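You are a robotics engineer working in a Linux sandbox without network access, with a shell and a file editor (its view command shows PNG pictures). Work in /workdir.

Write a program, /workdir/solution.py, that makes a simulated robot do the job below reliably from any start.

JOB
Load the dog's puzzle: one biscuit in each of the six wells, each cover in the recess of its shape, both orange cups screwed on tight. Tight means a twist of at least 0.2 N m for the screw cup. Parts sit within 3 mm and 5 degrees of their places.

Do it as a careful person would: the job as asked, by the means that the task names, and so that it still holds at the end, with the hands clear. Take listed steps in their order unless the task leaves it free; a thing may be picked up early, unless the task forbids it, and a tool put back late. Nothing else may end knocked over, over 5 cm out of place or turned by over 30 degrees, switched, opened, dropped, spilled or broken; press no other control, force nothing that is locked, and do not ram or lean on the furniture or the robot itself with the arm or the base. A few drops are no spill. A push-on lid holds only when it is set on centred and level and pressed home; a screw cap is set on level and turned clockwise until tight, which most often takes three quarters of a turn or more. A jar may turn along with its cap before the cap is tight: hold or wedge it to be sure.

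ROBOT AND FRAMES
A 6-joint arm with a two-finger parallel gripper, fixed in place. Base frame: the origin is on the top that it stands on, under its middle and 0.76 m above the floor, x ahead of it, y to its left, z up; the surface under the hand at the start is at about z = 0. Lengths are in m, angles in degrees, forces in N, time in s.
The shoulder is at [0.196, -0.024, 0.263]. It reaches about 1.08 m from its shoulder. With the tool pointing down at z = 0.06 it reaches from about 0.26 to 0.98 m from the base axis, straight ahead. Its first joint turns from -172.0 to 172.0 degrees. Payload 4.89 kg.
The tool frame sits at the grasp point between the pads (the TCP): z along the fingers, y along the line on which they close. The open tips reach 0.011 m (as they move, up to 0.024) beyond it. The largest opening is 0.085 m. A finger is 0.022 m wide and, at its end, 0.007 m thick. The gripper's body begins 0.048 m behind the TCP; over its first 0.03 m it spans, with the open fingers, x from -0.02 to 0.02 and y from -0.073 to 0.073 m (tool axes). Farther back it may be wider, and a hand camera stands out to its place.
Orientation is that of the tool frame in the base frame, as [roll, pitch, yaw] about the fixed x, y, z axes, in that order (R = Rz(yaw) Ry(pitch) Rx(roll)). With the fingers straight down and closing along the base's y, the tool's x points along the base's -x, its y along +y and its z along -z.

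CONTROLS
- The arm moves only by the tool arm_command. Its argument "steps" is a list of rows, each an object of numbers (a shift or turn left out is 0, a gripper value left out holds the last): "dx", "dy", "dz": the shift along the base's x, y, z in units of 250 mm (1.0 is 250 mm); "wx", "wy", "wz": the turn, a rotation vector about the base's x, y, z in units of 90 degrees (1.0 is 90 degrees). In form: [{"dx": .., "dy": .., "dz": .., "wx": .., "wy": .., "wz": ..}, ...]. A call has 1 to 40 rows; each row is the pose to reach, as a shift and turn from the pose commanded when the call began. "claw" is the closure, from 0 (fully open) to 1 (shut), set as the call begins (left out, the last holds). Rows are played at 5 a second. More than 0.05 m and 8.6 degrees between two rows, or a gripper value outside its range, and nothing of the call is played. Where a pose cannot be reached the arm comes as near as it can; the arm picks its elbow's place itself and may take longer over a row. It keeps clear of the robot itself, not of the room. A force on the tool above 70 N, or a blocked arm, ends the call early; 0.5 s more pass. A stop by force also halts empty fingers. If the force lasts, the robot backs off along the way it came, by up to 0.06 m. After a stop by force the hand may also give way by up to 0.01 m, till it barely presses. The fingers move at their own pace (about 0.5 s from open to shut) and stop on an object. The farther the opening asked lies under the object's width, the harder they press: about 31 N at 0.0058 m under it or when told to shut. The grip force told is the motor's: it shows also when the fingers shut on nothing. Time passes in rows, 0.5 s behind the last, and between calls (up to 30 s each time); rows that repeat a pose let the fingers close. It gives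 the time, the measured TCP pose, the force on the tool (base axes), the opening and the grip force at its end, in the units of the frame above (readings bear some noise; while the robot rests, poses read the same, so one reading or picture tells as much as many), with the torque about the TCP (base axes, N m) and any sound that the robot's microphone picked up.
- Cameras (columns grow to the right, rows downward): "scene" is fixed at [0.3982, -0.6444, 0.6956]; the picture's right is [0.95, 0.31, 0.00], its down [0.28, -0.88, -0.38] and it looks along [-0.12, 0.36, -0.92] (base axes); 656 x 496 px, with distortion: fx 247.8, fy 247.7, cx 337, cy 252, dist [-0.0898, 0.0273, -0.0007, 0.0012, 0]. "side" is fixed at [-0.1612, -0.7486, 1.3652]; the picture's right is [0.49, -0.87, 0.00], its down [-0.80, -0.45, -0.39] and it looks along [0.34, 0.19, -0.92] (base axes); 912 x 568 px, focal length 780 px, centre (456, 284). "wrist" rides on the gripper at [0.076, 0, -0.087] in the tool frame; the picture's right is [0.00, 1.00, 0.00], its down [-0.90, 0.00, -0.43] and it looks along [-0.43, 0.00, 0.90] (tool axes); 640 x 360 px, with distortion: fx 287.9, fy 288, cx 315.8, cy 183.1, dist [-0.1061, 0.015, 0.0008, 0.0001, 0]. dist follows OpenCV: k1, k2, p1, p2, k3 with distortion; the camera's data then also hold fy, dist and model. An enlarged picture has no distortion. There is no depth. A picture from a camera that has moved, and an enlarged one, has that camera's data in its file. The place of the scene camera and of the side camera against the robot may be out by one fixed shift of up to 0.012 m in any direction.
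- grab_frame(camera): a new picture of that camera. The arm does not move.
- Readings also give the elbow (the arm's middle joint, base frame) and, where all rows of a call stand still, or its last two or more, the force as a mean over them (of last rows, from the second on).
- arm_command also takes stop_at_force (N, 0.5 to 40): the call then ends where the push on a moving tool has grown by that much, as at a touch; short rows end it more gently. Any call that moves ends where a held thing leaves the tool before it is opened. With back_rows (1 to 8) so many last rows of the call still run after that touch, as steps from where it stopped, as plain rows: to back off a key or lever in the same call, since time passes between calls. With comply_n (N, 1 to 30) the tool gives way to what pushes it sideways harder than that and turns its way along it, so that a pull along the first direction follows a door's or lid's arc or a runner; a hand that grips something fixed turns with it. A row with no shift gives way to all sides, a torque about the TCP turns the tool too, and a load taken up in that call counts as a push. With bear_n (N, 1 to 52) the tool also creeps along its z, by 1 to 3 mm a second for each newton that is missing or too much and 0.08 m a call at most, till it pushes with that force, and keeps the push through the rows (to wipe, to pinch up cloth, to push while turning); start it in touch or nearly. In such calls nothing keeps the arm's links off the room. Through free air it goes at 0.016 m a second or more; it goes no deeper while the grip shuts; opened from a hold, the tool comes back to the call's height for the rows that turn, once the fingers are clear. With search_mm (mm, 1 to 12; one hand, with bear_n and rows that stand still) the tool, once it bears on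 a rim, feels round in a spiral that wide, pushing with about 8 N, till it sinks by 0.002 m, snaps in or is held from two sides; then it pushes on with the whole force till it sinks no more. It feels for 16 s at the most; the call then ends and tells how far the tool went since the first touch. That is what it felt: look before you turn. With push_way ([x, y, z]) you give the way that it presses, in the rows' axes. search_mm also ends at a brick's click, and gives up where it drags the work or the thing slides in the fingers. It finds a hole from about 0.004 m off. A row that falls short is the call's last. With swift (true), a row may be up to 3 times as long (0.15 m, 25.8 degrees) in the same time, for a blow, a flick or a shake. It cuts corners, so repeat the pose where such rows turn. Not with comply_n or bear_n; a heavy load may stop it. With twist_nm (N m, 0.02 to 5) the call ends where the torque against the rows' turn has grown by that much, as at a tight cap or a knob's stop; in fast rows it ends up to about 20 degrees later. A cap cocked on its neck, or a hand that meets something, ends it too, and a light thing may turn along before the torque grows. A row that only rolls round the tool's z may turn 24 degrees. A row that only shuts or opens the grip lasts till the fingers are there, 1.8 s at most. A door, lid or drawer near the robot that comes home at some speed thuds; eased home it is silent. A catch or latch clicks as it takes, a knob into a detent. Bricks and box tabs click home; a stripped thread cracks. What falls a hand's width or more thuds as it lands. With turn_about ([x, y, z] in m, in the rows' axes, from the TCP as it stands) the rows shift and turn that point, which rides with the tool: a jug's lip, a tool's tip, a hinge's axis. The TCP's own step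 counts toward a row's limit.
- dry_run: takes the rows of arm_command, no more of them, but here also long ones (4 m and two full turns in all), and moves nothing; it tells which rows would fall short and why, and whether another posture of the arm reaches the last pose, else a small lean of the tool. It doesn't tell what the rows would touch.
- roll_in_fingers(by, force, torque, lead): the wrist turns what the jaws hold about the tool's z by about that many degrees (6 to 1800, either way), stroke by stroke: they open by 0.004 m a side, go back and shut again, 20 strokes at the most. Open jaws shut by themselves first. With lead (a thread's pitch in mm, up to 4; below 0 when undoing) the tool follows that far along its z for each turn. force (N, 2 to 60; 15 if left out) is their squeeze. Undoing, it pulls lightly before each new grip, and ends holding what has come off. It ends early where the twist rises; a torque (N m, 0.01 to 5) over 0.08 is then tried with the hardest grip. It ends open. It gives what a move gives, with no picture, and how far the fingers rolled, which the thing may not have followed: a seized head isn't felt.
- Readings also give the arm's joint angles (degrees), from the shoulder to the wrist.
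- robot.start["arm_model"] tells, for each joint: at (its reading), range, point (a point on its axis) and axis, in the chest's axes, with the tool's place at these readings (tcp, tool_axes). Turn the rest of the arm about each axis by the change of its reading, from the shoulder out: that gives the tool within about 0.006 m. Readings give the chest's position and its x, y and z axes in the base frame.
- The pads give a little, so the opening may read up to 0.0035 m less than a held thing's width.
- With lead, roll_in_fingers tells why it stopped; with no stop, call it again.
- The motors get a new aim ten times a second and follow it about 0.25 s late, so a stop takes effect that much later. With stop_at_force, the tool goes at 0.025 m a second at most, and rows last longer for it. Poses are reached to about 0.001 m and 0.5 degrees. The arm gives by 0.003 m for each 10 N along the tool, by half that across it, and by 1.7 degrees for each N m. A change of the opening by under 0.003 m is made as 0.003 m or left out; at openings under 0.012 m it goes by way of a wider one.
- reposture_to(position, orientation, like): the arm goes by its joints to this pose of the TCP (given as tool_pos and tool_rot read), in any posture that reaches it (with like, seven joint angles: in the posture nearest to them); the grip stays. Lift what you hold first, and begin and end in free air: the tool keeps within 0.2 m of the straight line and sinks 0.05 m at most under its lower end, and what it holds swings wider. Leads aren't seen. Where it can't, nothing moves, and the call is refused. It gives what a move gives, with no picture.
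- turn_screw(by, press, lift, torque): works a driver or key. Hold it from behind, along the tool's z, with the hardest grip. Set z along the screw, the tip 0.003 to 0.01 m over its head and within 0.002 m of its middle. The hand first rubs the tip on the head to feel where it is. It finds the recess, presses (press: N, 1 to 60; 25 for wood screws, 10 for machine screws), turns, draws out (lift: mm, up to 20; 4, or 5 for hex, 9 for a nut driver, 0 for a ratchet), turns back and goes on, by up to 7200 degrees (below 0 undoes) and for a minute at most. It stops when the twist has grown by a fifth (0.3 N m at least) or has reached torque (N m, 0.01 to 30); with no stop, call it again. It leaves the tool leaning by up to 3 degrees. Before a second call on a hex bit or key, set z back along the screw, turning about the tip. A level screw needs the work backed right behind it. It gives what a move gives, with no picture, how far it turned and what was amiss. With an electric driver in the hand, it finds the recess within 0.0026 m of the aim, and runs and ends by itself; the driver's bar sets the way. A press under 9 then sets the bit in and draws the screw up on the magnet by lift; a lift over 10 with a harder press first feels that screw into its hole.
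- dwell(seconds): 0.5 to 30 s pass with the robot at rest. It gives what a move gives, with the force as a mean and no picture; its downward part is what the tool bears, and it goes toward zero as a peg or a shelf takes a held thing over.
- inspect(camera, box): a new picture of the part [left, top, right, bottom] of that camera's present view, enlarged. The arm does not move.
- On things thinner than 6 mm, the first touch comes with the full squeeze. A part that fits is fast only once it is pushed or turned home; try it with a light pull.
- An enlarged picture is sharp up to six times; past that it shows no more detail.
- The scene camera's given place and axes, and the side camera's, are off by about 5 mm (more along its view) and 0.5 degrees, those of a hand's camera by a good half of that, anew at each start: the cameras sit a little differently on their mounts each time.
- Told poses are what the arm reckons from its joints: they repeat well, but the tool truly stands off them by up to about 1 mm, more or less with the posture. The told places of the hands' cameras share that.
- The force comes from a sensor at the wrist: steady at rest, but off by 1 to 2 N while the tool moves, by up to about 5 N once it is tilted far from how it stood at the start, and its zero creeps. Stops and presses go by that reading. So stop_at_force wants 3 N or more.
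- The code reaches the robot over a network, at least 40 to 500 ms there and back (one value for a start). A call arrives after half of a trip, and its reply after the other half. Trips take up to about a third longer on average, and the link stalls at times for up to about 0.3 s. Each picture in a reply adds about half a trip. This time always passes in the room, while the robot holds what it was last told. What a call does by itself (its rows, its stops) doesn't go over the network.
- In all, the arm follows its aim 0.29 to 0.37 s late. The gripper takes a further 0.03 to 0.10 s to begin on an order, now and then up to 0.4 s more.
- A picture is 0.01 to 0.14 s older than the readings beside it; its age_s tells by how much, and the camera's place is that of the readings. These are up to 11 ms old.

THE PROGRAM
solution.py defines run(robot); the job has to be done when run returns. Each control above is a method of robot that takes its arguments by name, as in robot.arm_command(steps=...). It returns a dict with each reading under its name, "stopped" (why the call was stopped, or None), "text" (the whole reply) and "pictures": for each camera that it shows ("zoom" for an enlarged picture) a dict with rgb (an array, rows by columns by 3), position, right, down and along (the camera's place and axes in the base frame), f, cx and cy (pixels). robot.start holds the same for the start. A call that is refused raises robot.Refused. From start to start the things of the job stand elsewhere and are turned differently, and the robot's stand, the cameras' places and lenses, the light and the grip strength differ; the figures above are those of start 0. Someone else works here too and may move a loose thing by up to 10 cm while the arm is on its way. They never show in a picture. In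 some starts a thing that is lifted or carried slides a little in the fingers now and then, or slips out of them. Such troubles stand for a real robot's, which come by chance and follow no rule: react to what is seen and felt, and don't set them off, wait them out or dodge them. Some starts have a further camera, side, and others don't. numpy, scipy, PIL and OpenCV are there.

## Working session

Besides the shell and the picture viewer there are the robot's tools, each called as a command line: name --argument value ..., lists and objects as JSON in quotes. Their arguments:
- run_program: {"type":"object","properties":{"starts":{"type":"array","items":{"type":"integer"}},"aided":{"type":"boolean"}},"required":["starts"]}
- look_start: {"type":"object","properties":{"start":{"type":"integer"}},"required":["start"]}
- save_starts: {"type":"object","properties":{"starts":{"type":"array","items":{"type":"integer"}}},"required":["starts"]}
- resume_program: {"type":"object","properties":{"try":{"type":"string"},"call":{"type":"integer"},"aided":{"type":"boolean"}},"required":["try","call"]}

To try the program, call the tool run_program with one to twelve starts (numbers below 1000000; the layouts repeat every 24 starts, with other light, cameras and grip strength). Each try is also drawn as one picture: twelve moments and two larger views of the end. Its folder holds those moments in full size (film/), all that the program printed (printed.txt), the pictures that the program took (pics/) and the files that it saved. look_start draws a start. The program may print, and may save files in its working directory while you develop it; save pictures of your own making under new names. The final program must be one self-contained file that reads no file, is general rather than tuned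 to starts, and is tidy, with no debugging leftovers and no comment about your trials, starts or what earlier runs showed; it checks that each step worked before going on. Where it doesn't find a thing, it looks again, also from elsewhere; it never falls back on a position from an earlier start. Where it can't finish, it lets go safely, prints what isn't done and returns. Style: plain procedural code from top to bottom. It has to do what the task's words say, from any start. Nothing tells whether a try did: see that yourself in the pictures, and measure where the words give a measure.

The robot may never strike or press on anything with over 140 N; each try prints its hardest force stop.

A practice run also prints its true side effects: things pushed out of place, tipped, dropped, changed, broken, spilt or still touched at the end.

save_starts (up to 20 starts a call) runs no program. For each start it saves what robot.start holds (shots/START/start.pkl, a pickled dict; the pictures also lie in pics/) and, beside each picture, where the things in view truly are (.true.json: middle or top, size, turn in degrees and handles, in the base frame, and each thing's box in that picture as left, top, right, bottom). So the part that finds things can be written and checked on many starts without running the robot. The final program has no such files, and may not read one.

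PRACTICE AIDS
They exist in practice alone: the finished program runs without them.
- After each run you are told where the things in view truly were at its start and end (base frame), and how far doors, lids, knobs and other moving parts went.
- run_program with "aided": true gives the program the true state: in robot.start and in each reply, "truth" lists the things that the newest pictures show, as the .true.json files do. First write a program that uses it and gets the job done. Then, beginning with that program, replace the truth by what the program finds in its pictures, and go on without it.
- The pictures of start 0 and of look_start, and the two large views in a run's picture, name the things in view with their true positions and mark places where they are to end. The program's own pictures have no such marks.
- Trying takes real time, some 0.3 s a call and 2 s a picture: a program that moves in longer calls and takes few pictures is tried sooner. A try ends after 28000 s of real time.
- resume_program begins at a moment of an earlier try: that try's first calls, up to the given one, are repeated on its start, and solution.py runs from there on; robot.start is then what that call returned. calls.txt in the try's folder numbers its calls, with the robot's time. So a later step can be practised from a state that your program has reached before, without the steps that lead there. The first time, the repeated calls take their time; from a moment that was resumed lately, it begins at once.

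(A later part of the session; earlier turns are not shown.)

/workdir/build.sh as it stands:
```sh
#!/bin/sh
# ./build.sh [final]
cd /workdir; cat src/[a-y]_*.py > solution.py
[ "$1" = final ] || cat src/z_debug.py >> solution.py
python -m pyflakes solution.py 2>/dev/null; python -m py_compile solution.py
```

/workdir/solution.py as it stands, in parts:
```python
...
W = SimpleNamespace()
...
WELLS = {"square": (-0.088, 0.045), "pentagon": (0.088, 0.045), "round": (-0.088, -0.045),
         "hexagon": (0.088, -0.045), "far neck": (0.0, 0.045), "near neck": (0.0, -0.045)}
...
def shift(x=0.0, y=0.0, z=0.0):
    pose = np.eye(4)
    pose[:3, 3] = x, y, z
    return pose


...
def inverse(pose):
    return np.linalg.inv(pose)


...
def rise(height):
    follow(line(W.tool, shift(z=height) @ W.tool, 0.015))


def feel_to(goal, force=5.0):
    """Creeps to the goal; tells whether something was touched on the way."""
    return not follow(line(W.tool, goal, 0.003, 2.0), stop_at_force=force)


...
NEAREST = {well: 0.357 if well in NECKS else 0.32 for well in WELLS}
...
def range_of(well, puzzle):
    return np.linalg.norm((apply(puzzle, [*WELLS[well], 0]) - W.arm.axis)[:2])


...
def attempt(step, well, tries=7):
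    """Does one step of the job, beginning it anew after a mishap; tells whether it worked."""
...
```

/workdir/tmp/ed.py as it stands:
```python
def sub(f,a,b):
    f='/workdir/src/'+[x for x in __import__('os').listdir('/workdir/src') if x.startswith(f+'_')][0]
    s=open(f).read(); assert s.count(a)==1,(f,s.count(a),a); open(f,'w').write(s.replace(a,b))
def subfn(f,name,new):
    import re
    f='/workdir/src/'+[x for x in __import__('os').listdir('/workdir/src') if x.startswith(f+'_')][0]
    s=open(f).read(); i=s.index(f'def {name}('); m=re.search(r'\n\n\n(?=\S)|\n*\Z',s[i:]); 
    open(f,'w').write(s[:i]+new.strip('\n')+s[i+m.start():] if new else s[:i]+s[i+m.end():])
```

```bash
cd /workdir; python - <<'EOF'
import sys; sys.path.insert(0,'tmp')
from ed import sub
sub('g','''        feel_to(shift(z=W.puzzle[2, 3] - goal[2, 3]) @ goal @ inverse(grip), 25.0)
''','''        # Partly borne by the hand, the puzzle slides without shaking the biscuits about.
        rise(0.004)
        feel_to(shift(z=W.puzzle[2, 3] - goal[2, 3] + 0.004) @ goal @ inverse(grip), 25.0)
        rise(-0.004)
''')
sub('h','np.linalg.norm(aside) > 0.0023','np.linalg.norm(aside) > 0.0019')
sub('h','''    # The wells farthest from the biscuits''','''    attempt(bring_in_reach, max(WELLS, key=lambda well: NEAREST[well] - range_of(well, W.puzzle)))
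    # The wells farthest from the biscuits''')
EOF
./build.sh final; awk 'length>120' solution.py | wc -l; diff tmp/final_049.py solution.py; cp solution.py tmp/final_051.py; cp -r src tmp/src_051; grep -n "def tidy_hand" -A22 solution.py
```

```text
0
1580c1580,1583
<         feel_to(shift(z=W.puzzle[2, 3] - goal[2, 3]) @ goal @ inverse(grip), 25.0)
---
>         # Partly borne by the hand, the puzzle slides without shaking the biscuits about.
>         rise(0.004)
>         feel_to(shift(z=W.puzzle[2, 3] - goal[2, 3] + 0.004) @ goal @ inverse(grip), 25.0)
>         rise(-0.004)
1709c1712
<         elif tries_left and np.linalg.norm(aside) > 0.0023:
---
>         elif tries_left and np.linalg.norm(aside) > 0.0019:
1847a1851
>     attempt(bring_in_reach, max(WELLS, key=lambda well: NEAREST[well] - range_of(well, W.puzzle)))
1452:def tidy_hand():
1453-    """Puts what the hand holds back where it lay, or else down where it is, and draws the hand up."""
1454-    if W.held is not None:
1455-        travel(shift(z=0.025) @ W.held.pose @ inverse(W.grip))
1456-        feel_to(shift(z=-0.003 - (W.tool @ W.grip)[2, 3]) @ W.tool, 4.0)
1457-        release()
1458-    elif W.reply["grasp_force"] > 3:
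1459-        set_opening(W.opening + 0.015)
1460-    if W.tool[2, 3] < 0.09:
1461-        rise(0.09 - W.tool[2, 3])
1462-
1463-
1464-def reach_over(place, opening, closing=np.zeros(3)):
1465-    """Brings the upright hand over a place; gives the pose that has its tips there.
1466-
1467-    With `closing`, the fingers are to close along that direction.
1468-    """
1469-    tips = [place @ turn(z=yaw) @ POINTING_DOWN for yaw in range(0, 360, 15)]
1470-    for pose in sorted(tips, key=lambda pose: wrist_turn(pose) - 1000 * abs(pose[:3, 1] @ closing)):
1471-        pose = pose @ shift(z=-tip_reach(opening))
1472-        if travel(shift(z=CARRY_HEIGHT + 0.006 - place[2, 3]) @ pose, opening, then=[pose]):
1473-            return pose
1474-    raise Failed("there is no clear way for the hand")
```

run_program --starts '[245,246,247,248,249,250,251,252,253,254,267,291]'

```text
start 245: the program ran to its end; ended at 788 s after 402 calls; force stops 0; side effects: none; picture: runs/051_start245/film.png
truly, at the start (base frame, m): dog puzzle middle [0.256, -0.508, 0.024], turned 155.0 degrees; bone biscuit middle [0.247, -0.084, 0.016], turned 38.0 degrees; bone biscuit middle [0.224, -0.151, 0.012], turned -47.0 degrees; bone biscuit middle [0.413, -0.085, 0.016], turned 14.0 degrees; bone biscuit middle [0.223, -0.228, 0.012], turned -170.0 degrees; bone biscuit middle [0.381, -0.163, 0.016], turned 131.0 degrees; bone biscuit middle [0.325, -0.264, 0.016], turned 59.0 degrees; square cover middle [0.202, -0.807, 0.016], turned -42.0 degrees; pentagon cover middle [0.405, -0.725, 0.026], turned -90.0 degrees; round cover middle [0.298, -0.825, 0.026], turned -90.0 degrees; hexagon cover middle [0.402, -0.925, 0.026], turned -90.0 degrees; screw cup middle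 [0.314, -0.744, 0.022], turned 8.0 degrees; screw cup middle [0.402, -0.825, 0.022], turned -90.0 degrees; biscuit board middle [0.338, -0.18, 0.005], turned -90.0 degrees; drinking glass middle [0.788, -0.311, 0.055], turned -9.0 degrees; leaflet middle [0.615, -0.476, 0.133], turned -93.0 degrees
truly, at the end (base frame, m): dog puzzle middle [0.255, -0.505, 0.024], turned 155.0 degrees; bone biscuit middle [0.316, -0.583, 0.015], turned 0.0 degrees; bone biscuit middle [0.194, -0.427, 0.015], turned -65.0 degrees; bone biscuit middle [0.156, -0.508, 0.015], turned -50.0 degrees; bone biscuit middle [0.273, -0.464, 0.015], turned -136.0 degrees; bone biscuit middle [0.236, -0.546, 0.015], turned 101.0 degrees; bone biscuit middle [0.353, -0.502, 0.015], turned 71.0 degrees; square cover middle [0.316, -0.583, 0.045], turned -25.0 degrees; pentagon cover middle [0.159, -0.512, 0.045], turned -133.0 degrees; round cover middle [0.354, -0.501, 0.045], turned -84.0 degrees; hexagon cover middle [0.194, -0.428, 0.045], turned -145.0 degrees; screw cup middle [0.274, -0.464, 0.048], turned -167.0 degrees; screw cup middle [0.236, -0.546, 0.048], turned 100.0 degrees; cover board middle [0.35, -0.825, 0.005], turned -90.0 degrees; leaflet middle [0.615, -0.476, 0.133], turned -93.0 degrees; biscuit board middle [0.338, -0.18, 0.005], turned -90.0 degrees
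The puzzle is loaded.

start 246: the program ran to its end; ended at 860 s after 434 calls; force stops 0; side effects: none; picture: runs/051_start246/film.png
truly, at the start (base frame, m): dog puzzle middle [0.58, 0.156, 0.024], turned 45.0 degrees; bone biscuit middle [0.297, -0.106, 0.016], turned 91.0 degrees; bone biscuit middle [0.445, -0.115, 0.016], turned -27.0 degrees; bone biscuit middle [0.285, -0.174, 0.012], turned 52.0 degrees; bone biscuit middle [0.501, -0.109, 0.006], turned 134.0 degrees; bone biscuit middle [0.351, -0.158, 0.016], turned 85.0 degrees; bone biscuit middle [0.539, -0.071, 0.006], turned 16.0 degrees; square cover middle [0.709, 0.469, 0.021], turned -43.0 degrees; pentagon cover middle [0.645, 0.384, 0.023], turned -44.0 degrees; round cover middle [0.847, 0.212, 0.016], turned 69.0 degrees; hexagon cover middle [0.829, 0.479, 0.026], turned 45.0 degrees; screw cup middle [0.813, 0.311, 0.022], turned -5.0 degrees; screw cup middle [0.759, 0.408, 0.022], turned 45.0 degrees; leaflet middle [0.379, 0.281, 0.133], turned 44.0 degrees; drinking glass middle [0.246, 0.371, 0.055], turned 135.0 degrees; pepper mill middle [0.272, 0.463, 0.09], turned 145.0 degrees
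truly, at the end (base frame, m): dog puzzle middle [0.578, 0.155, 0.024], turned 45.0 degrees; bone biscuit middle [0.61, 0.249, 0.015], turned 169.0 degrees; bone biscuit middle [0.548, 0.061, 0.015], turned 18.0 degrees; bone biscuit middle [0.673, 0.185, 0.015], turned 139.0 degrees; bone biscuit middle [0.483, 0.125, 0.015], turned 157.0 degrees; bone biscuit middle [0.547, 0.187, 0.015], turned 141.0 degrees; bone biscuit middle [0.61, 0.123, 0.015], turned 50.0 degrees; square cover middle [0.485, 0.125, 0.045], turned -45.0 degrees; pentagon cover middle [0.611, 0.252, 0.045], turned -27.0 degrees; round cover middle [0.547, 0.061, 0.045], turned 82.0 degrees; hexagon cover middle [0.673, 0.186, 0.045], turned -16.0 degrees; screw cup middle [0.546, 0.187, 0.048], turned 172.0 degrees; screw cup middle [0.61, 0.123, 0.048], turned -165.0 degrees; leaflet middle [0.377, 0.281, 0.133], turned 44.0 degrees
The puzzle is loaded.

start 247: the program ran to its end; ended at 776 s after 419 calls; force stops 0; side effects: none; picture: runs/051_start247/film.png
truly, at the start (base frame, m): dog puzzle middle [0.507, -0.36, 0.024], turned -4.0 degrees; bone biscuit middle [0.044, -0.41, 0.006], turned 0.0 degrees; bone biscuit middle [0.144, -0.382, 0.016], turned -56.0 degrees; bone biscuit middle [0.111, -0.313, 0.016], turned 104.0 degrees; bone biscuit middle [0.236, -0.381, 0.016], turned -82.0 degrees; bone biscuit middle [0.199, -0.495, 0.006], turned 111.0 degrees; bone biscuit middle [0.292, -0.35, 0.016], turned -179.0 degrees; square cover middle [0.925, -0.402, 0.026], turned 0.0 degrees; pentagon cover middle [0.725, -0.294, 0.026], turned 0.0 degrees; round cover middle [0.809, -0.299, 0.026], turned 85.0 degrees; hexagon cover middle [0.925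, -0.298, 0.026], turned 0.0 degrees; screw cup middle [0.764, -0.376, 0.022], turned 5.0 degrees; screw cup middle [0.793, -0.487, 0.012], turned -168.0 degrees; leaflet middle [0.44, -0.133, 0.133], turned 1.0 degrees; pepper mill middle [0.52, 0.085, 0.09], turned 100.0 degrees; pillar candle middle [0.608, 0.085, 0.067], turned 0.0 degrees
truly, at the end (base frame, m): dog puzzle middle [0.506, -0.359, 0.024], turned -3.0 degrees; bone biscuit middle [0.504, -0.404, 0.015], turned 58.0 degrees; bone biscuit middle [0.597, -0.319, 0.015], turned 0.0 degrees; bone biscuit middle [0.591, -0.409, 0.015], turned 150.0 degrees; bone biscuit middle [0.416, -0.399, 0.015], turned -60.0 degrees; bone biscuit middle [0.51, -0.313, 0.015], turned 148.0 degrees; bone biscuit middle [0.421, -0.308, 0.015], turned -166.0 degrees; square cover middle [0.421, -0.309, 0.045], turned -93.0 degrees; pentagon cover middle [0.596, -0.316, 0.045], turned -3.0 degrees; round cover middle [0.416, -0.399, 0.045], turned 50.0 degrees; hexagon cover middle [0.592, -0.409, 0.045], turned -3.0 degrees; screw cup middle [0.509, -0.314, 0.048], turned -175.0 degrees; screw cup middle [0.504, -0.404, 0.048], turned 6.0 degrees; leaflet middle [0.441, -0.134, 0.133], turned 1.0 degrees
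The puzzle is loaded.

start 248: the program ran to its end; ended at 832 s after 428 calls; force stops 0; side effects: none; picture: runs/051_start248/film.png
truly, at the start (base frame, m): dog puzzle middle [0.52, -0.35, 0.024], turned 0.0 degrees; bone biscuit middle [0.072, -0.238, 0.006], turned 94.0 degrees; bone biscuit middle [0.272, -0.493, 0.006], turned 94.0 degrees; bone biscuit middle [0.054, -0.465, 0.006], turned -148.0 degrees; bone biscuit middle [0.202, -0.356, 0.016], turned -29.0 degrees; bone biscuit middle [0.119, -0.464, 0.012], turned 89.0 degrees; bone biscuit middle [0.347, -0.352, 0.013], turned -65.0 degrees; square cover middle [0.925, -0.402, 0.026], turned 0.0 degrees; pentagon cover middle [0.752, -0.49, 0.016], turned -36.0 degrees; round cover middle [0.825, -0.402, 0.026], turned 0.0 degrees; hexagon cover middle [0.925, -0.298, 0.026], turned 0.0 degrees; screw cup middle [0.733, -0.343, 0.022], turned 123.0 degrees; screw cup middle [0.825, -0.298, 0.022], turned 0.0 degrees; pepper mill middle [0.52, 0.062, 0.09], turned 99.0 degrees; pillar candle middle [0.608, 0.085, 0.067], turned 0.0 degrees; pillar candle middle [0.696, 0.085, 0.047], turned 0.0 degrees
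truly, at the end (base frame, m): dog puzzle middle [0.518, -0.349, 0.024], turned 0.0 degrees; bone biscuit middle [0.606, -0.394, 0.015], turned -180.0 degrees; bone biscuit middle [0.518, -0.305, 0.015], turned 125.0 degrees; bone biscuit middle [0.431, -0.303, 0.015], turned -84.0 degrees; bone biscuit middle [0.606, -0.305, 0.015], turned 38.0 degrees; bone biscuit middle [0.519, -0.394, 0.015], turned 123.0 degrees; bone biscuit middle [0.429, -0.395, 0.015], turned -65.0 degrees; square cover middle [0.431, -0.304, 0.045], turned -90.0 degrees; pentagon cover middle [0.609, -0.303, 0.045], turned -72.0 degrees; round cover middle [0.43, -0.394, 0.045], turned -22.0 degrees; hexagon cover middle [0.606, -0.394, 0.045], turned 1.0 degrees; screw cup middle [0.518, -0.394, 0.048], turned -114.0 degrees; screw cup middle [0.518, -0.304, 0.048], turned 135.0 degrees; leaflet middle [0.436, -0.097, 0.133], turned -1.0 degrees
The puzzle is loaded.

start 249: the program ran to its end; ended at 968 s after 406 calls; force stops 0; side effects: none; picture: runs/051_start249/film.png
truly, at the start (base frame, m): dog puzzle middle [0.52, -0.35, 0.024], turned 0.0 degrees; bone biscuit middle [0.059, -0.406, 0.006], turned 120.0 degrees; bone biscuit middle [0.15, -0.387, 0.016], turned -41.0 degrees; bone biscuit middle [0.272, -0.423, 0.016], turned 147.0 degrees; bone biscuit middle [0.125, -0.28, 0.016], turned 18.0 degrees; bone biscuit middle [0.107, -0.492, 0.006], turned 103.0 degrees; bone biscuit middle [0.221, -0.351, 0.016], turned 18.0 degrees; square cover middle [0.713, -0.492, 0.016], turned 9.0 degrees; pentagon cover middle [0.725, -0.295, 0.026], turned 0.0 degrees; round cover middle [0.825, -0.402, 0.026], turned 0.0 degrees; hexagon cover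 middle [0.925, -0.298, 0.026], turned 0.0 degrees; screw cup middle [0.725, -0.402, 0.022], turned 0.0 degrees; screw cup middle [0.825, -0.298, 0.022], turned 0.0 degrees; leaflet middle [0.466, -0.13, 0.133], turned 0.0 degrees; pepper mill middle [0.522, 0.054, 0.09], turned 104.0 degrees; biscuit board middle [0.215, -0.35, 0.005], turned 0.0 degrees
truly, at the end (base frame, m): dog puzzle middle [0.52, -0.35, 0.024], turned 0.0 degrees; bone biscuit middle [0.431, -0.306, 0.015], turned -176.0 degrees; bone biscuit middle [0.607, -0.305, 0.015], turned 5.0 degrees; bone biscuit middle [0.52, -0.395, 0.015], turned -174.0 degrees; bone biscuit middle [0.609, -0.395, 0.015], turned 73.0 degrees; bone biscuit middle [0.432, -0.395, 0.015], turned 154.0 degrees; bone biscuit middle [0.52, -0.305, 0.015], turned 66.0 degrees; square cover middle [0.431, -0.305, 0.045], turned 0.0 degrees; pentagon cover middle [0.607, -0.301, 0.045], turned 1.0 degrees; round cover middle [0.432, -0.395, 0.045], turned -14.0 degrees; hexagon cover middle [0.608, -0.395, 0.045], turned 0.0 degrees; screw cup middle [0.519, -0.305, 0.048], turned 128.0 degrees; screw cup middle [0.52, -0.395, 0.048], turned 158.0 degrees; leaflet middle [0.466, -0.129, 0.133], turned 1.0 degrees
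The puzzle is loaded.

start 250: the program ran to its end; ended at 848 s after 437 calls; force stops 0; side effects: none; picture: runs/051_start250/film.png
truly, at the start (base frame, m): dog puzzle middle [0.47, -0.3, 0.024], turned 0.0 degrees; bone biscuit middle [0.085, -0.439, 0.011], turned -178.0 degrees; bone biscuit middle [0.137, -0.271, 0.016], turned 123.0 degrees; bone biscuit middle [0.17, -0.352, 0.016], turned -48.0 degrees; bone biscuit middle [-0.004, -0.389, 0.006], turned 77.0 degrees; bone biscuit middle [0.0, -0.319, 0.006], turned -106.0 degrees; bone biscuit middle [0.253, -0.329, 0.016], turned 48.0 degrees; square cover middle [0.875, -0.352, 0.026], turned 0.0 degrees; pentagon cover middle [0.675, -0.245, 0.026], turned 0.0 degrees; round cover middle [0.675, -0.327, 0.026], turned 21.0 degrees; hexagon cover middle [0.875, -0.248, 0.026], turned 0.0 degrees; screw cup middle [0.691, -0.432, 0.017], turned 48.0 degrees; screw cup middle [0.775, -0.248, 0.022], turned 0.0 degrees; pillar candle middle [0.558, 0.135, 0.067], turned 0.0 degrees; pepper mill middle [0.476, 0.133, 0.09], turned 102.0 degrees; pillar candle middle [0.646, 0.133, 0.047], turned 10.0 degrees
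truly, at the end (base frame, m): dog puzzle middle [0.469, -0.299, 0.024], turned 0.0 degrees; bone biscuit middle [0.381, -0.343, 0.015], turned -147.0 degrees; bone biscuit middle [0.558, -0.254, 0.015], turned -179.0 degrees; bone biscuit middle [0.47, -0.254, 0.015], turned -25.0 degrees; bone biscuit middle [0.47, -0.344, 0.015], turned 125.0 degrees; bone biscuit middle [0.381, -0.254, 0.015], turned -49.0 degrees; bone biscuit middle [0.557, -0.345, 0.015], turned 94.0 degrees; square cover middle [0.381, -0.254, 0.045], turned 0.0 degrees; pentagon cover middle [0.558, -0.251, 0.045], turned 0.0 degrees; round cover middle [0.382, -0.343, 0.045], turned 5.0 degrees; hexagon cover middle [0.558, -0.343, 0.045], turned 0.0 degrees; screw cup middle [0.469, -0.254, 0.048], turned -120.0 degrees; screw cup middle [0.469, -0.344, 0.048], turned 157.0 degrees; leaflet middle [0.412, -0.049, 0.133], turned -2.0 degrees
At the pentagon well: the biscuit is no longer where it was.
The puzzle is loaded.

start 251: the program ran to its end; ended at 801 s after 383 calls; force stops 0; side effects: none; picture: runs/051_start251/film.png
truly, at the start (base frame, m): dog puzzle middle [0.58, 0.156, 0.024], turned 45.0 degrees; bone biscuit middle [0.368, -0.205, 0.014], turned 126.0 degrees; bone biscuit middle [0.581, -0.045, 0.006], turned -31.0 degrees; bone biscuit middle [0.275, -0.201, 0.006], turned 80.0 degrees; bone biscuit middle [0.356, -0.037, 0.016], turned 63.0 degrees; bone biscuit middle [0.392, 0.023, 0.016], turned 57.0 degrees; bone biscuit middle [0.46, -0.001, 0.016], turned 81.0 degrees; square cover middle [0.903, 0.405, 0.026], turned 45.0 degrees; pentagon cover middle [0.651, 0.386, 0.024], turned -148.0 degrees; round cover middle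 [0.816, 0.195, 0.016], turned 104.0 degrees; hexagon cover middle [0.829, 0.479, 0.026], turned 45.0 degrees; screw cup middle [0.738, 0.317, 0.022], turned 57.0 degrees; screw cup middle [0.759, 0.408, 0.022], turned 45.0 degrees; pepper mill middle [0.282, 0.459, 0.09], turned 146.0 degrees; leaflet middle [0.382, 0.346, 0.133], turned 44.0 degrees; pillar candle middle [0.334, 0.525, 0.067], turned 45.0 degrees
truly, at the end (base frame, m): dog puzzle middle [0.577, 0.155, 0.024], turned 45.0 degrees; bone biscuit middle [0.484, 0.123, 0.015], turned 169.0 degrees; bone biscuit middle [0.546, 0.187, 0.015], turned -8.0 degrees; bone biscuit middle [0.547, 0.061, 0.015], turned 139.0 degrees; bone biscuit middle [0.67, 0.186, 0.015], turned 109.0 degrees; bone biscuit middle [0.607, 0.249, 0.015], turned 74.0 degrees; bone biscuit middle [0.608, 0.123, 0.015], turned 110.0 degrees; square cover middle [0.483, 0.124, 0.045], turned 45.0 degrees; pentagon cover middle [0.606, 0.246, 0.045], turned -170.0 degrees; round cover middle [0.547, 0.06, 0.045], turned 82.0 degrees; hexagon cover middle [0.67, 0.186, 0.045], turned 46.0 degrees; screw cup middle [0.544, 0.187, 0.048], turned -154.0 degrees; screw cup middle [0.609, 0.123, 0.048], turned -158.0 degrees; leaflet middle [0.382, 0.346, 0.133], turned 44.0 degrees; biscuit board middle [0.364, -0.06, 0.005], turned 45.0 degrees; cover board middle [0.795, 0.371, 0.005], turned 45.0 degrees
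The puzzle is loaded.

start 252: the program ran to its end; ended at 886 s after 441 calls; force stops 0; side effects: none; picture: runs/051_start252/film.png
truly, at the start (base frame, m): dog puzzle middle [0.47, -0.35, 0.024], turned 0.0 degrees; bone biscuit middle [-0.008, -0.317, 0.006], turned -119.0 degrees; bone biscuit middle [0.303, -0.321, 0.006], turned -87.0 degrees; bone biscuit middle [0.294, -0.451, 0.013], turned 109.0 degrees; bone biscuit middle [0.081, -0.35, 0.016], turned 136.0 degrees; bone biscuit middle [0.184, -0.458, 0.011], turned 180.0 degrees; bone biscuit middle [0.083, -0.463, 0.012], turned 114.0 degrees; square cover middle [0.875, -0.402, 0.026], turned 0.0 degrees; pentagon cover middle [0.675, -0.294, 0.026], turned 0.0 degrees; round cover middle [0.775, -0.402, 0.026], turned 0.0 degrees; hexagon cover middle [0.875, -0.298, 0.026], turned 0.0 degrees; screw cup middle [0.712, -0.478, 0.017], turned -91.0 degrees; screw cup middle [0.775, -0.298, 0.022], turned 0.0 degrees; leaflet middle [0.423, -0.079, 0.133], turned 3.0 degrees; pillar candle middle [0.558, 0.085, 0.067], turned 0.0 degrees; dinner plate middle [0.83, -0.05, 0.013], turned 90.0 degrees
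truly, at the end (base frame, m): dog puzzle middle [0.469, -0.348, 0.024], turned -1.0 degrees; bone biscuit middle [0.555, -0.395, 0.015], turned -55.0 degrees; bone biscuit middle [0.468, -0.393, 0.015], turned -88.0 degrees; bone biscuit middle [0.381, -0.391, 0.015], turned 118.0 degrees; bone biscuit middle [0.558, -0.305, 0.015], turned -174.0 degrees; bone biscuit middle [0.382, -0.302, 0.015], turned -147.0 degrees; bone biscuit middle [0.47, -0.303, 0.015], turned 152.0 degrees; square cover middle [0.382, -0.301, 0.045], turned -92.0 degrees; pentagon cover middle [0.558, -0.301, 0.045], turned -1.0 degrees; round cover middle [0.38, -0.391, 0.045], turned -19.0 degrees; hexagon cover middle [0.556, -0.394, 0.045], turned -2.0 degrees; screw cup middle [0.468, -0.393, 0.048], turned 94.0 degrees; screw cup middle [0.47, -0.303, 0.048], turned 149.0 degrees; leaflet middle [0.424, -0.079, 0.133], turned 3.0 degrees
At the hexagon well: the biscuit is no longer where it was.
The puzzle is loaded.

start 253: the program ran to its end; ended at 900 s after 433 calls; force stops 0; side effects: none; picture: runs/051_start253/film.png
truly, at the start (base frame, m): dog puzzle middle [0.495, -0.441, 0.024], turned 78.0 degrees; bone biscuit middle [0.05, -0.314, 0.006], turned 32.0 degrees; bone biscuit middle [0.155, -0.316, 0.016], turned -31.0 degrees; bone biscuit middle [0.259, -0.454, 0.014], turned 41.0 degrees; bone biscuit middle [0.096, -0.4, 0.016], turned -15.0 degrees; bone biscuit middle [0.041, -0.412, 0.006], turned 99.0 degrees; bone biscuit middle [0.338, -0.394, 0.016], turned -87.0 degrees; square cover middle [0.859, -0.224, 0.021], turned 87.0 degrees; pentagon cover middle [0.687, -0.296, 0.026], turned -178.0 degrees; round cover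 middle [0.825, -0.402, 0.026], turned 0.0 degrees; hexagon cover middle [0.925, -0.298, 0.026], turned 0.0 degrees; screw cup middle [0.754, -0.492, 0.012], turned 62.0 degrees; screw cup middle [0.767, -0.278, 0.022], turned 173.0 degrees; leaflet middle [0.402, -0.106, 0.133], turned -7.0 degrees; pepper mill middle [0.527, 0.071, 0.09], turned 100.0 degrees; pillar candle middle [0.612, 0.075, 0.067], turned -2.0 degrees
truly, at the end (base frame, m): dog puzzle middle [0.494, -0.439, 0.024], turned 78.0 degrees; bone biscuit middle [0.54, -0.448, 0.015], turned 84.0 degrees; bone biscuit middle [0.433, -0.516, 0.015], turned -7.0 degrees; bone biscuit middle [0.45, -0.43, 0.015], turned 83.0 degrees; bone biscuit middle [0.557, -0.362, 0.015], turned 53.0 degrees; bone biscuit middle [0.52, -0.534, 0.015], turned 141.0 degrees; bone biscuit middle [0.47, -0.344, 0.015], turned -71.0 degrees; square cover middle [0.432, -0.516, 0.045], turned 78.0 degrees; pentagon cover middle [0.471, -0.346, 0.045], turned -138.0 degrees; round cover middle [0.521, -0.534, 0.045], turned -3.0 degrees; hexagon cover middle [0.557, -0.361, 0.045], turned 18.0 degrees; screw cup middle [0.45, -0.43, 0.048], turned -124.0 degrees; screw cup middle [0.538, -0.448, 0.048], turned -41.0 degrees; leaflet middle [0.403, -0.105, 0.133], turned -8.0 degrees
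The puzzle is loaded.

start 254: the program ran to its end; ended at 971 s after 424 calls; force stops 0; side effects: none; picture: runs/051_start254/film.png
truly, at the start (base frame, m): dog puzzle middle [0.52, -0.3, 0.024], turned 0.0 degrees; bone biscuit middle [0.15, -0.34, 0.016], turned -145.0 degrees; bone biscuit middle [0.101, -0.388, 0.016], turned 1.0 degrees; bone biscuit middle [0.214, -0.323, 0.016], turned -94.0 degrees; bone biscuit middle [0.336, -0.341, 0.016], turned -78.0 degrees; bone biscuit middle [0.293, -0.385, 0.016], turned 89.0 degrees; bone biscuit middle [0.244, -0.437, 0.006], turned -172.0 degrees; square cover middle [0.925, -0.352, 0.026], turned 0.0 degrees; pentagon cover middle [0.72, -0.186, 0.024], turned -171.0 degrees; round cover middle [0.777, -0.316, 0.026], turned -28.0 degrees; hexagon cover middle [0.925, -0.248, 0.026], turned 0.0 degrees; screw cup middle [0.728, -0.448, 0.012], turned -107.0 degrees; screw cup middle [0.806, -0.227, 0.022], turned -9.0 degrees; pepper mill middle [0.526, 0.138, 0.09], turned 97.0 degrees; leaflet middle [0.415, -0.025, 0.133], turned 1.0 degrees; drinking glass middle [0.427, 0.127, 0.055], turned 90.0 degrees
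truly, at the end (base frame, m): dog puzzle middle [0.519, -0.299, 0.024], turned 0.0 degrees; bone biscuit middle [0.608, -0.254, 0.015], turned -88.0 degrees; bone biscuit middle [0.607, -0.345, 0.015], turned 62.0 degrees; bone biscuit middle [0.519, -0.255, 0.015], turned -57.0 degrees; bone biscuit middle [0.431, -0.254, 0.015], turned -58.0 degrees; bone biscuit middle [0.519, -0.345, 0.015], turned 122.0 degrees; bone biscuit middle [0.431, -0.345, 0.015], turned -147.0 degrees; square cover middle [0.432, -0.254, 0.045], turned 0.0 degrees; pentagon cover middle [0.605, -0.257, 0.045], turned 144.0 degrees; round cover middle [0.431, -0.344, 0.045], turned -56.0 degrees; hexagon cover middle [0.607, -0.344, 0.045], turned 0.0 degrees; screw cup middle [0.519, -0.344, 0.048], turned 97.0 degrees; screw cup middle [0.519, -0.254, 0.048], turned 158.0 degrees; leaflet middle [0.417, -0.026, 0.133], turned 0.0 degrees
The puzzle is loaded.

start 267: the program ran to its end; ended at 791 s after 413 calls; force stops 0; side effects: none; picture: runs/051_start267/film.png
truly, at the start (base frame, m): dog puzzle middle [0.369, 0.073, 0.024], turned 141.0 degrees; bone biscuit middle [0.118, 0.168, 0.006], turned -57.0 degrees; bone biscuit middle [0.09, 0.41, 0.012], turned -43.0 degrees; bone biscuit middle [0.175, 0.376, 0.016], turned -35.0 degrees; bone biscuit middle [0.052, 0.311, 0.016], turned -6.0 degrees; bone biscuit middle [0.137, 0.323, 0.016], turned 160.0 degrees; bone biscuit middle [0.002, 0.35, 0.006], turned -88.0 degrees; square cover middle [0.476, -0.185, 0.016], turned 130.0 degrees; pentagon cover middle [0.633, 0.001, 0.026], turned -39.0 degrees; round cover middle [0.587, -0.129, 0.026], turned -146.0 degrees; hexagon cover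 middle [0.726, -0.158, 0.026], turned -45.0 degrees; screw cup middle [0.511, -0.09, 0.022], turned -45.0 degrees; screw cup middle [0.655, -0.087, 0.022], turned -45.0 degrees; leaflet middle [0.586, 0.299, 0.133], turned -43.0 degrees; cover board middle [0.619, -0.124, 0.005], turned -45.0 degrees; pillar candle middle [0.773, 0.337, 0.067], turned -45.0 degrees
truly, at the end (base frame, m): dog puzzle middle [0.375, 0.078, 0.024], turned 142.0 degrees; bone biscuit middle [0.278, 0.097, 0.015], turned -37.0 degrees; bone biscuit middle [0.334, 0.168, 0.015], turned -94.0 degrees; bone biscuit middle [0.347, 0.043, 0.015], turned -92.0 degrees; bone biscuit middle [0.471, 0.059, 0.015], turned -69.0 degrees; bone biscuit middle [0.403, 0.114, 0.015], turned 117.0 degrees; bone biscuit middle [0.416, -0.012, 0.015], turned 175.0 degrees; square cover middle [0.416, -0.011, 0.045], turned 142.0 degrees; pentagon cover middle [0.279, 0.102, 0.045], turned -2.0 degrees; round cover middle [0.472, 0.059, 0.045], turned -116.0 degrees; hexagon cover middle [0.335, 0.168, 0.045], turned 22.0 degrees; screw cup middle [0.348, 0.043, 0.048], turned 180.0 degrees; screw cup middle [0.403, 0.114, 0.048], turned 144.0 degrees; leaflet middle [0.586, 0.301, 0.133], turned -43.0 degrees; biscuit board middle [0.187, 0.308, 0.005], turned -45.0 degrees; cover board middle [0.619, -0.124, 0.005], turned -45.0 degrees
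The puzzle is loaded.

start 291: the program ran to its end; ended at 800 s after 426 calls; force stops 0; side effects: none; picture: runs/051_start291/film.png
truly, at the start (base frame, m): dog puzzle middle [0.369, 0.074, 0.024], turned 141.0 degrees; bone biscuit middle [0.118, 0.168, 0.006], turned -57.0 degrees; bone biscuit middle [0.09, 0.41, 0.012], turned -43.0 degrees; bone biscuit middle [0.175, 0.376, 0.016], turned -35.0 degrees; bone biscuit middle [0.052, 0.311, 0.016], turned -6.0 degrees; bone biscuit middle [0.136, 0.323, 0.016], turned 160.0 degrees; bone biscuit middle [0.002, 0.35, 0.006], turned -87.0 degrees; square cover middle [0.476, -0.185, 0.016], turned 130.0 degrees; pentagon cover middle [0.633, 0.001, 0.026], turned -39.0 degrees; round cover middle [0.587, -0.129, 0.026], turned -146.0 degrees; hexagon cover middle [0.726, -0.158, 0.026], turned -45.0 degrees; screw cup middle [0.511, -0.09, 0.022], turned -45.0 degrees; screw cup middle [0.655, -0.087, 0.022], turned -45.0 degrees; leaflet middle [0.585, 0.299, 0.133], turned -43.0 degrees; pepper mill middle [0.716, 0.404, 0.09], turned 54.0 degrees; drinking glass middle [0.649, 0.469, 0.055], turned 49.0 degrees
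truly, at the end (base frame, m): dog puzzle middle [0.372, 0.076, 0.024], turned 141.0 degrees; bone biscuit middle [0.344, 0.041, 0.015], turned -111.0 degrees; bone biscuit middle [0.331, 0.166, 0.015], turned -96.0 degrees; bone biscuit middle [0.401, 0.111, 0.015], turned -66.0 degrees; bone biscuit middle [0.468, 0.055, 0.015], turned -65.0 degrees; bone biscuit middle [0.411, -0.014, 0.015], turned 114.0 degrees; bone biscuit middle [0.275, 0.096, 0.015], turned -160.0 degrees; square cover middle [0.412, -0.014, 0.045], turned 141.0 degrees; pentagon cover middle [0.275, 0.1, 0.045], turned -3.0 degrees; round cover middle [0.468, 0.056, 0.045], turned -124.0 degrees; hexagon cover middle [0.332, 0.166, 0.045], turned 21.0 degrees; screw cup middle [0.343, 0.041, 0.048], turned 165.0 degrees; screw cup middle [0.4, 0.111, 0.048], turned 141.0 degrees; leaflet middle [0.585, 0.299, 0.133], turned -43.0 degrees; biscuit board middle [0.187, 0.308, 0.005], turned -45.0 degrees; cover board middle [0.619, -0.124, 0.005], turned -45.0 degrees
The puzzle is loaded.
```

```bash
cd /workdir; ls runs/051_start267; grep -n "^WELLS" -A4 solution.py; grep -n "^COVERS" -A3 solution.py
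python - <<'EOF'
import numpy as np
D={
245:((.255,-.505,155),[(.316,-.583),(.194,-.427),(.156,-.508),(.273,-.464),(.236,-.546),(.353,-.502)],(.316,-.583,-25),(.159,-.512,-133),(.354,-.501),(.194,-.428,-145),[(.274,-.464),(.236,-.546)]),
246:((.578,.155,45),[(.61,.249),(.548,.061),(.673,.185),(.483,.125),(.547,.187),(.61,.123)],(.485,.125,-45),(.611,.252,-27),(.547,.061),(.673,.186,-16),[(.546,.187),(.61,.123)]),
247:((.506,-.359,-3),[(.504,-.404),(.597,-.319),(.591,-.409),(.416,-.399),(.51,-.313),(.421,-.308)],(.421,-.309,-93),(.596,-.316,-3),(.416,-.399),(.592,-.409,-3),[(.509,-.314),(.504,-.404)]),
248:((.518,-.349,0),[(.606,-.394),(.518,-.305),(.431,-.303),(.606,-.305),(.519,-.394),(.429,-.395)],(.431,-.304,-90),(.609,-.303,-72),(.43,-.394),(.606,-.394,1),[(.518,-.394),(.518,-.304)]),
249:((.52,-.35,0),[(.431,-.306),(.607,-.305),(.52,-.395),(.609,-.395),(.432,-.395),(.52,-.305)],(.431,-.305,0),(.607,-.301,1),(.432,-.395),(.608,-.395,0),[(.519,-.305),(.52,-.395)]),
250:((.469,-.299,0),[(.381,-.343),(.558,-.254),(.47,-.254),(.47,-.344),(.381,-.254),(.557,-.345)],(.381,-.254,0),(.558,-.251,0),(.382,-.343),(.558,-.343,0),[(.469,-.254),(.469,-.344)]),
251:((.577,.155,45),[(.484,.123),(.546,.187),(.547,.061),(.67,.186),(.607,.249),(.608,.123)],(.483,.124,45),(.606,.246,-170),(.547,.06),(.67,.186,46),[(.544,.187),(.609,.123)]),
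252:((.469,-.348,-1),[(.555,-.395),(.468,-.393),(.381,-.391),(.558,-.305),(.382,-.302),(.47,-.303)],(.382,-.301,-92),(.558,-.301,-1),(.38,-.391),(.556,-.394,-2),[(.468,-.393),(.47,-.303)]),
253:((.494,-.439,78),[(.54,-.448),(.433,-.516),(.45,-.43),(.557,-.362),(.52,-.534),(.47,-.344)],(.432,-.516,78),(.471,-.346,-138),(.521,-.534),(.557,-.361,18),[(.45,-.43),(.538,-.448)]),
254:((.519,-.299,0),[(.608,-.254),(.607,-.345),(.519,-.255),(.431,-.254),(.519,-.345),(.431,-.345)],(.432,-.254,0),(.605,-.257,144),(.431,-.344),(.607,-.344,0),[(.519,-.344),(.519,-.254)]),
267:((.375,.078,142),[(.278,.097),(.334,.168),(.347,.043),(.471,.059),(.403,.114),(.416,-.012)],(.416,-.011,142),(.279,.102,-2),(.472,.059),(.335,.168,22),[(.348,.043),(.403,.114)]),
291:((.372,.076,141),[(.344,.041),(.331,.166),(.401,.111),(.468,.055),(.411,-.014),(.275,.096)],(.412,-.014,141),(.275,.1,-3),(.468,.056),(.332,.166,21),[(.343,.041),(.4,.111)])}
Wl=np.array([(x,y) for x in(-.088,0,.088) for y in(-.045,.045)])
for s,(p,b,sq,pe,ro,he,cu) in D.items():
    a=np.radians(p[2]);R=np.array([[np.cos(a),-np.sin(a)],[np.sin(a),np.cos(a)]]);w=Wl@R.T+p[:2]
    off=lambda q:np.linalg.norm(w-np.array(q[:2]),axis=1)
    ang=lambda y,n:abs((y-p[2]+180/n)%(360/n)-180/n)
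    pc=np.array(pe[:2])-.003*np.array([-np.sin(np.radians(pe[2])),np.cos(np.radians(pe[2]))])
    print(s,'wells',len({off(q).argmin() for q in b}),'bisc %.1f'%(1e3*max(off(q).min() for q in b)),'covers %.1f'%(1e3*max(off(q).min() for q in(sq,pc,ro,he))),'cups %.1f'%(1e3*max(off(q).min() for q in cu)),'ang',max(ang(sq[2],4),ang(pe[2],5),ang(he[2],6)))
EOF
```

```text
calls.txt
film
film.png
pics
printed.txt
solution.py
22:WELLS = {"square": (-0.088, 0.045), "pentagon": (0.088, 0.045), "round": (-0.088, -0.045),
23-         "hexagon": (0.088, -0.045), "far neck": (0.0, 0.045), "near neck": (0.0, -0.045)}
24-NECKS = ("far neck", "near neck")
25-COUNTS = {"biscuit": len(WELLS), "cup": len(NECKS)}
26-# Number of sides (0: a circle), apothem of the cover, apothem of the outline painted round its recess.
27:COVERS = {"square": (4, 0.0280, 0.0325), "pentagon": (5, 0.0280, 0.0325),
28-          "round": (0, 0.0300, 0.0346), "hexagon": (6, 0.0285, 0.0330)}
29-COVER_TOP, KNOB_TOP, KNOB_RADIUS = 0.009, 0.031, 0.0095
30-CUP_TOP, CUP_RADIUS, CUP_HOME, CUP_PITCH_MM = 0.023, 0.0295, 0.0365, 4
245 wells 6 bisc 1.0 covers 1.5 cups 0.2 ang 0.0
246 wells 6 bisc 1.6 covers 1.3 cups 0.3 ang 1.0
247 wells 6 bisc 2.0 covers 0.7 cups 0.6 ang 0.0
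248 wells 6 bisc 1.4 covers 1.0 cups 0.0 ang 1.0
249 wells 6 bisc 1.4 covers 1.4 cups 1.0 ang 1.0
250 wells 6 bisc 1.0 covers 1.4 cups 0.0 ang 0.0
251 wells 6 bisc 1.9 covers 1.9 cups 1.2 ang 1.0
252 wells 6 bisc 1.3 covers 0.6 cups 0.2 ang 1.0
253 wells 6 bisc 2.0 covers 1.5 cups 0.4 ang 0.0
254 wells 6 bisc 1.0 covers 1.0 cups 0.0 ang 0.0
267 wells 6 bisc 1.1 covers 2.5 cups 0.8 ang 0.0
291 wells 6 bisc 1.1 covers 0.8 cups 0.7 ang 0.0
```

View /workdir/runs/051_start267/film.png

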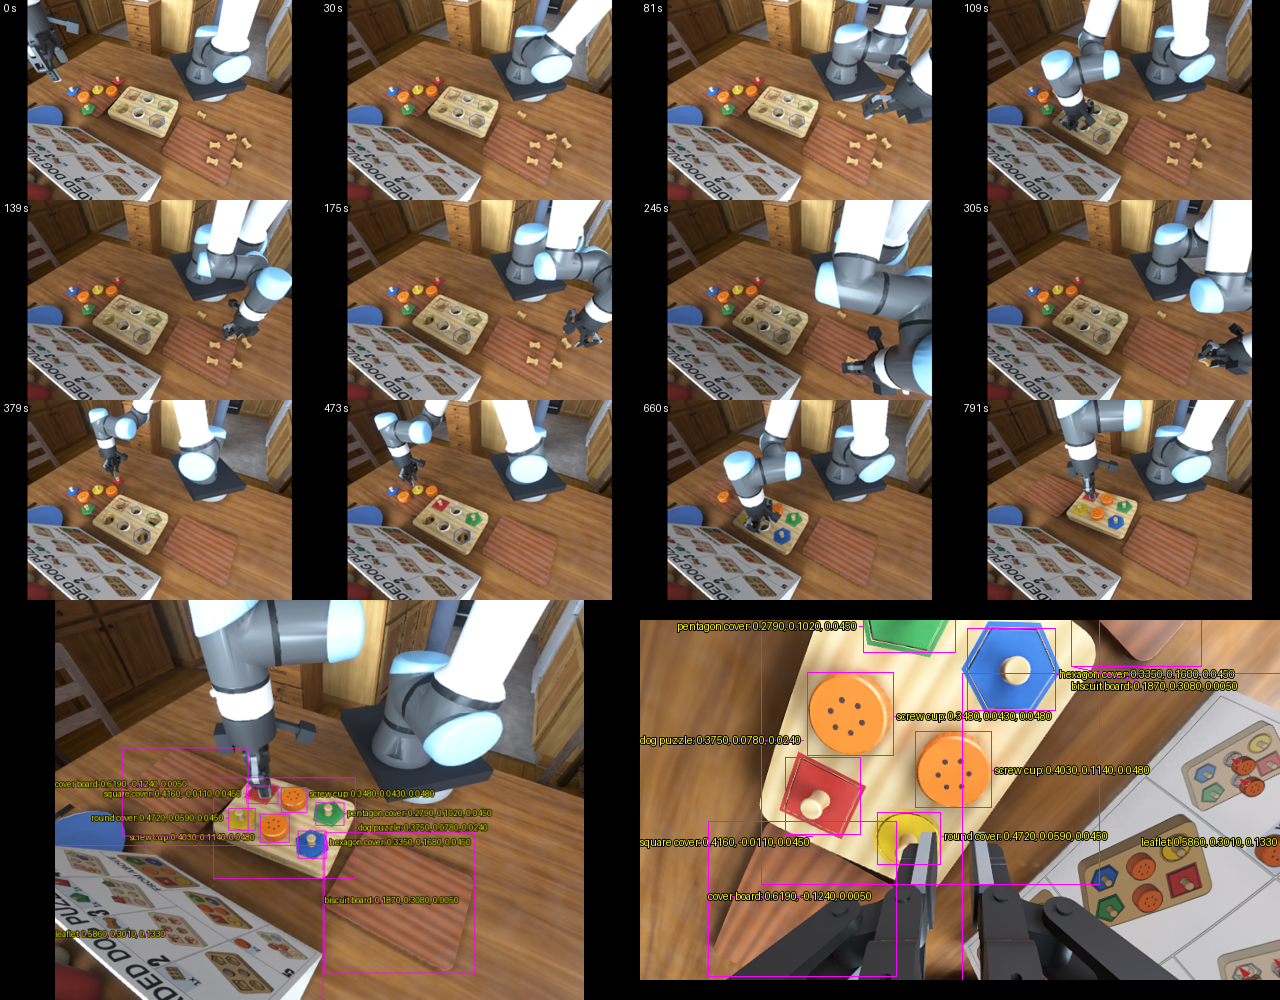

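```bash
cd /workdir; cmp solution.py tmp/final_051.py && cmp solution.py runs/051_start245/solution.py && echo "solution.py = tried version"; grep -nE "open\(|pickle|truth|_debug|import " solution.py; grep -niE "#.*(start [0-9]|trial|earlier run|batch|layout)" solution.py; python -m pyflakes solution.py; for d in runs/051_start*; do echo "$d: $(tr '\n' '|' < $d/printed.txt) thud/limit: $(grep -ciE 'thud|passed its limit|blocked|left the tool|crack' $d/calls.txt)"; done; head -5 runs/051_start250/calls.txt
```

```text
solution.py = tried version
6:from collections import Counter, namedtuple
7:from itertools import islice, product
8:from types import SimpleNamespace
10:import cv2
11:import numpy as np
12:from scipy.spatial.transform import Rotation
1249:def ways_into_the_open(part):
1267:    for way, lean, yaw in product(ways_into_the_open(part), (10, 25, 40, 52, 62), range(0, 360, 20)):
runs/051_start245: The puzzle is loaded.| thud/limit: 0
runs/051_start246: The puzzle is loaded.| thud/limit: 0
runs/051_start247: The puzzle is loaded.| thud/limit: 0
runs/051_start248: The puzzle is loaded.| thud/limit: 0
runs/051_start249: The puzzle is loaded.| thud/limit: 0
runs/051_start250: At the pentagon well: the biscuit is no longer where it was.|The puzzle is loaded.| thud/limit: 0
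runs/051_start251: The puzzle is loaded.| thud/limit: 0
runs/051_start252: At the hexagon well: the biscuit is no longer where it was.|The puzzle is loaded.| thud/limit: 0
runs/051_start253: The puzzle is loaded.| thud/limit: 0
runs/051_start254: The puzzle is loaded.| thud/limit: 0
runs/051_start267: The puzzle is loaded.| thud/limit: 0
runs/051_start291: The puzzle is loaded.| thud/limit: 0
1 1.3 s arm_command
2 6.2 s arm_command
3 6.3 s grab_frame
4 10.1 s arm_command
5 10.2 s grab_frame
python3.13: No module named pyflakes
```

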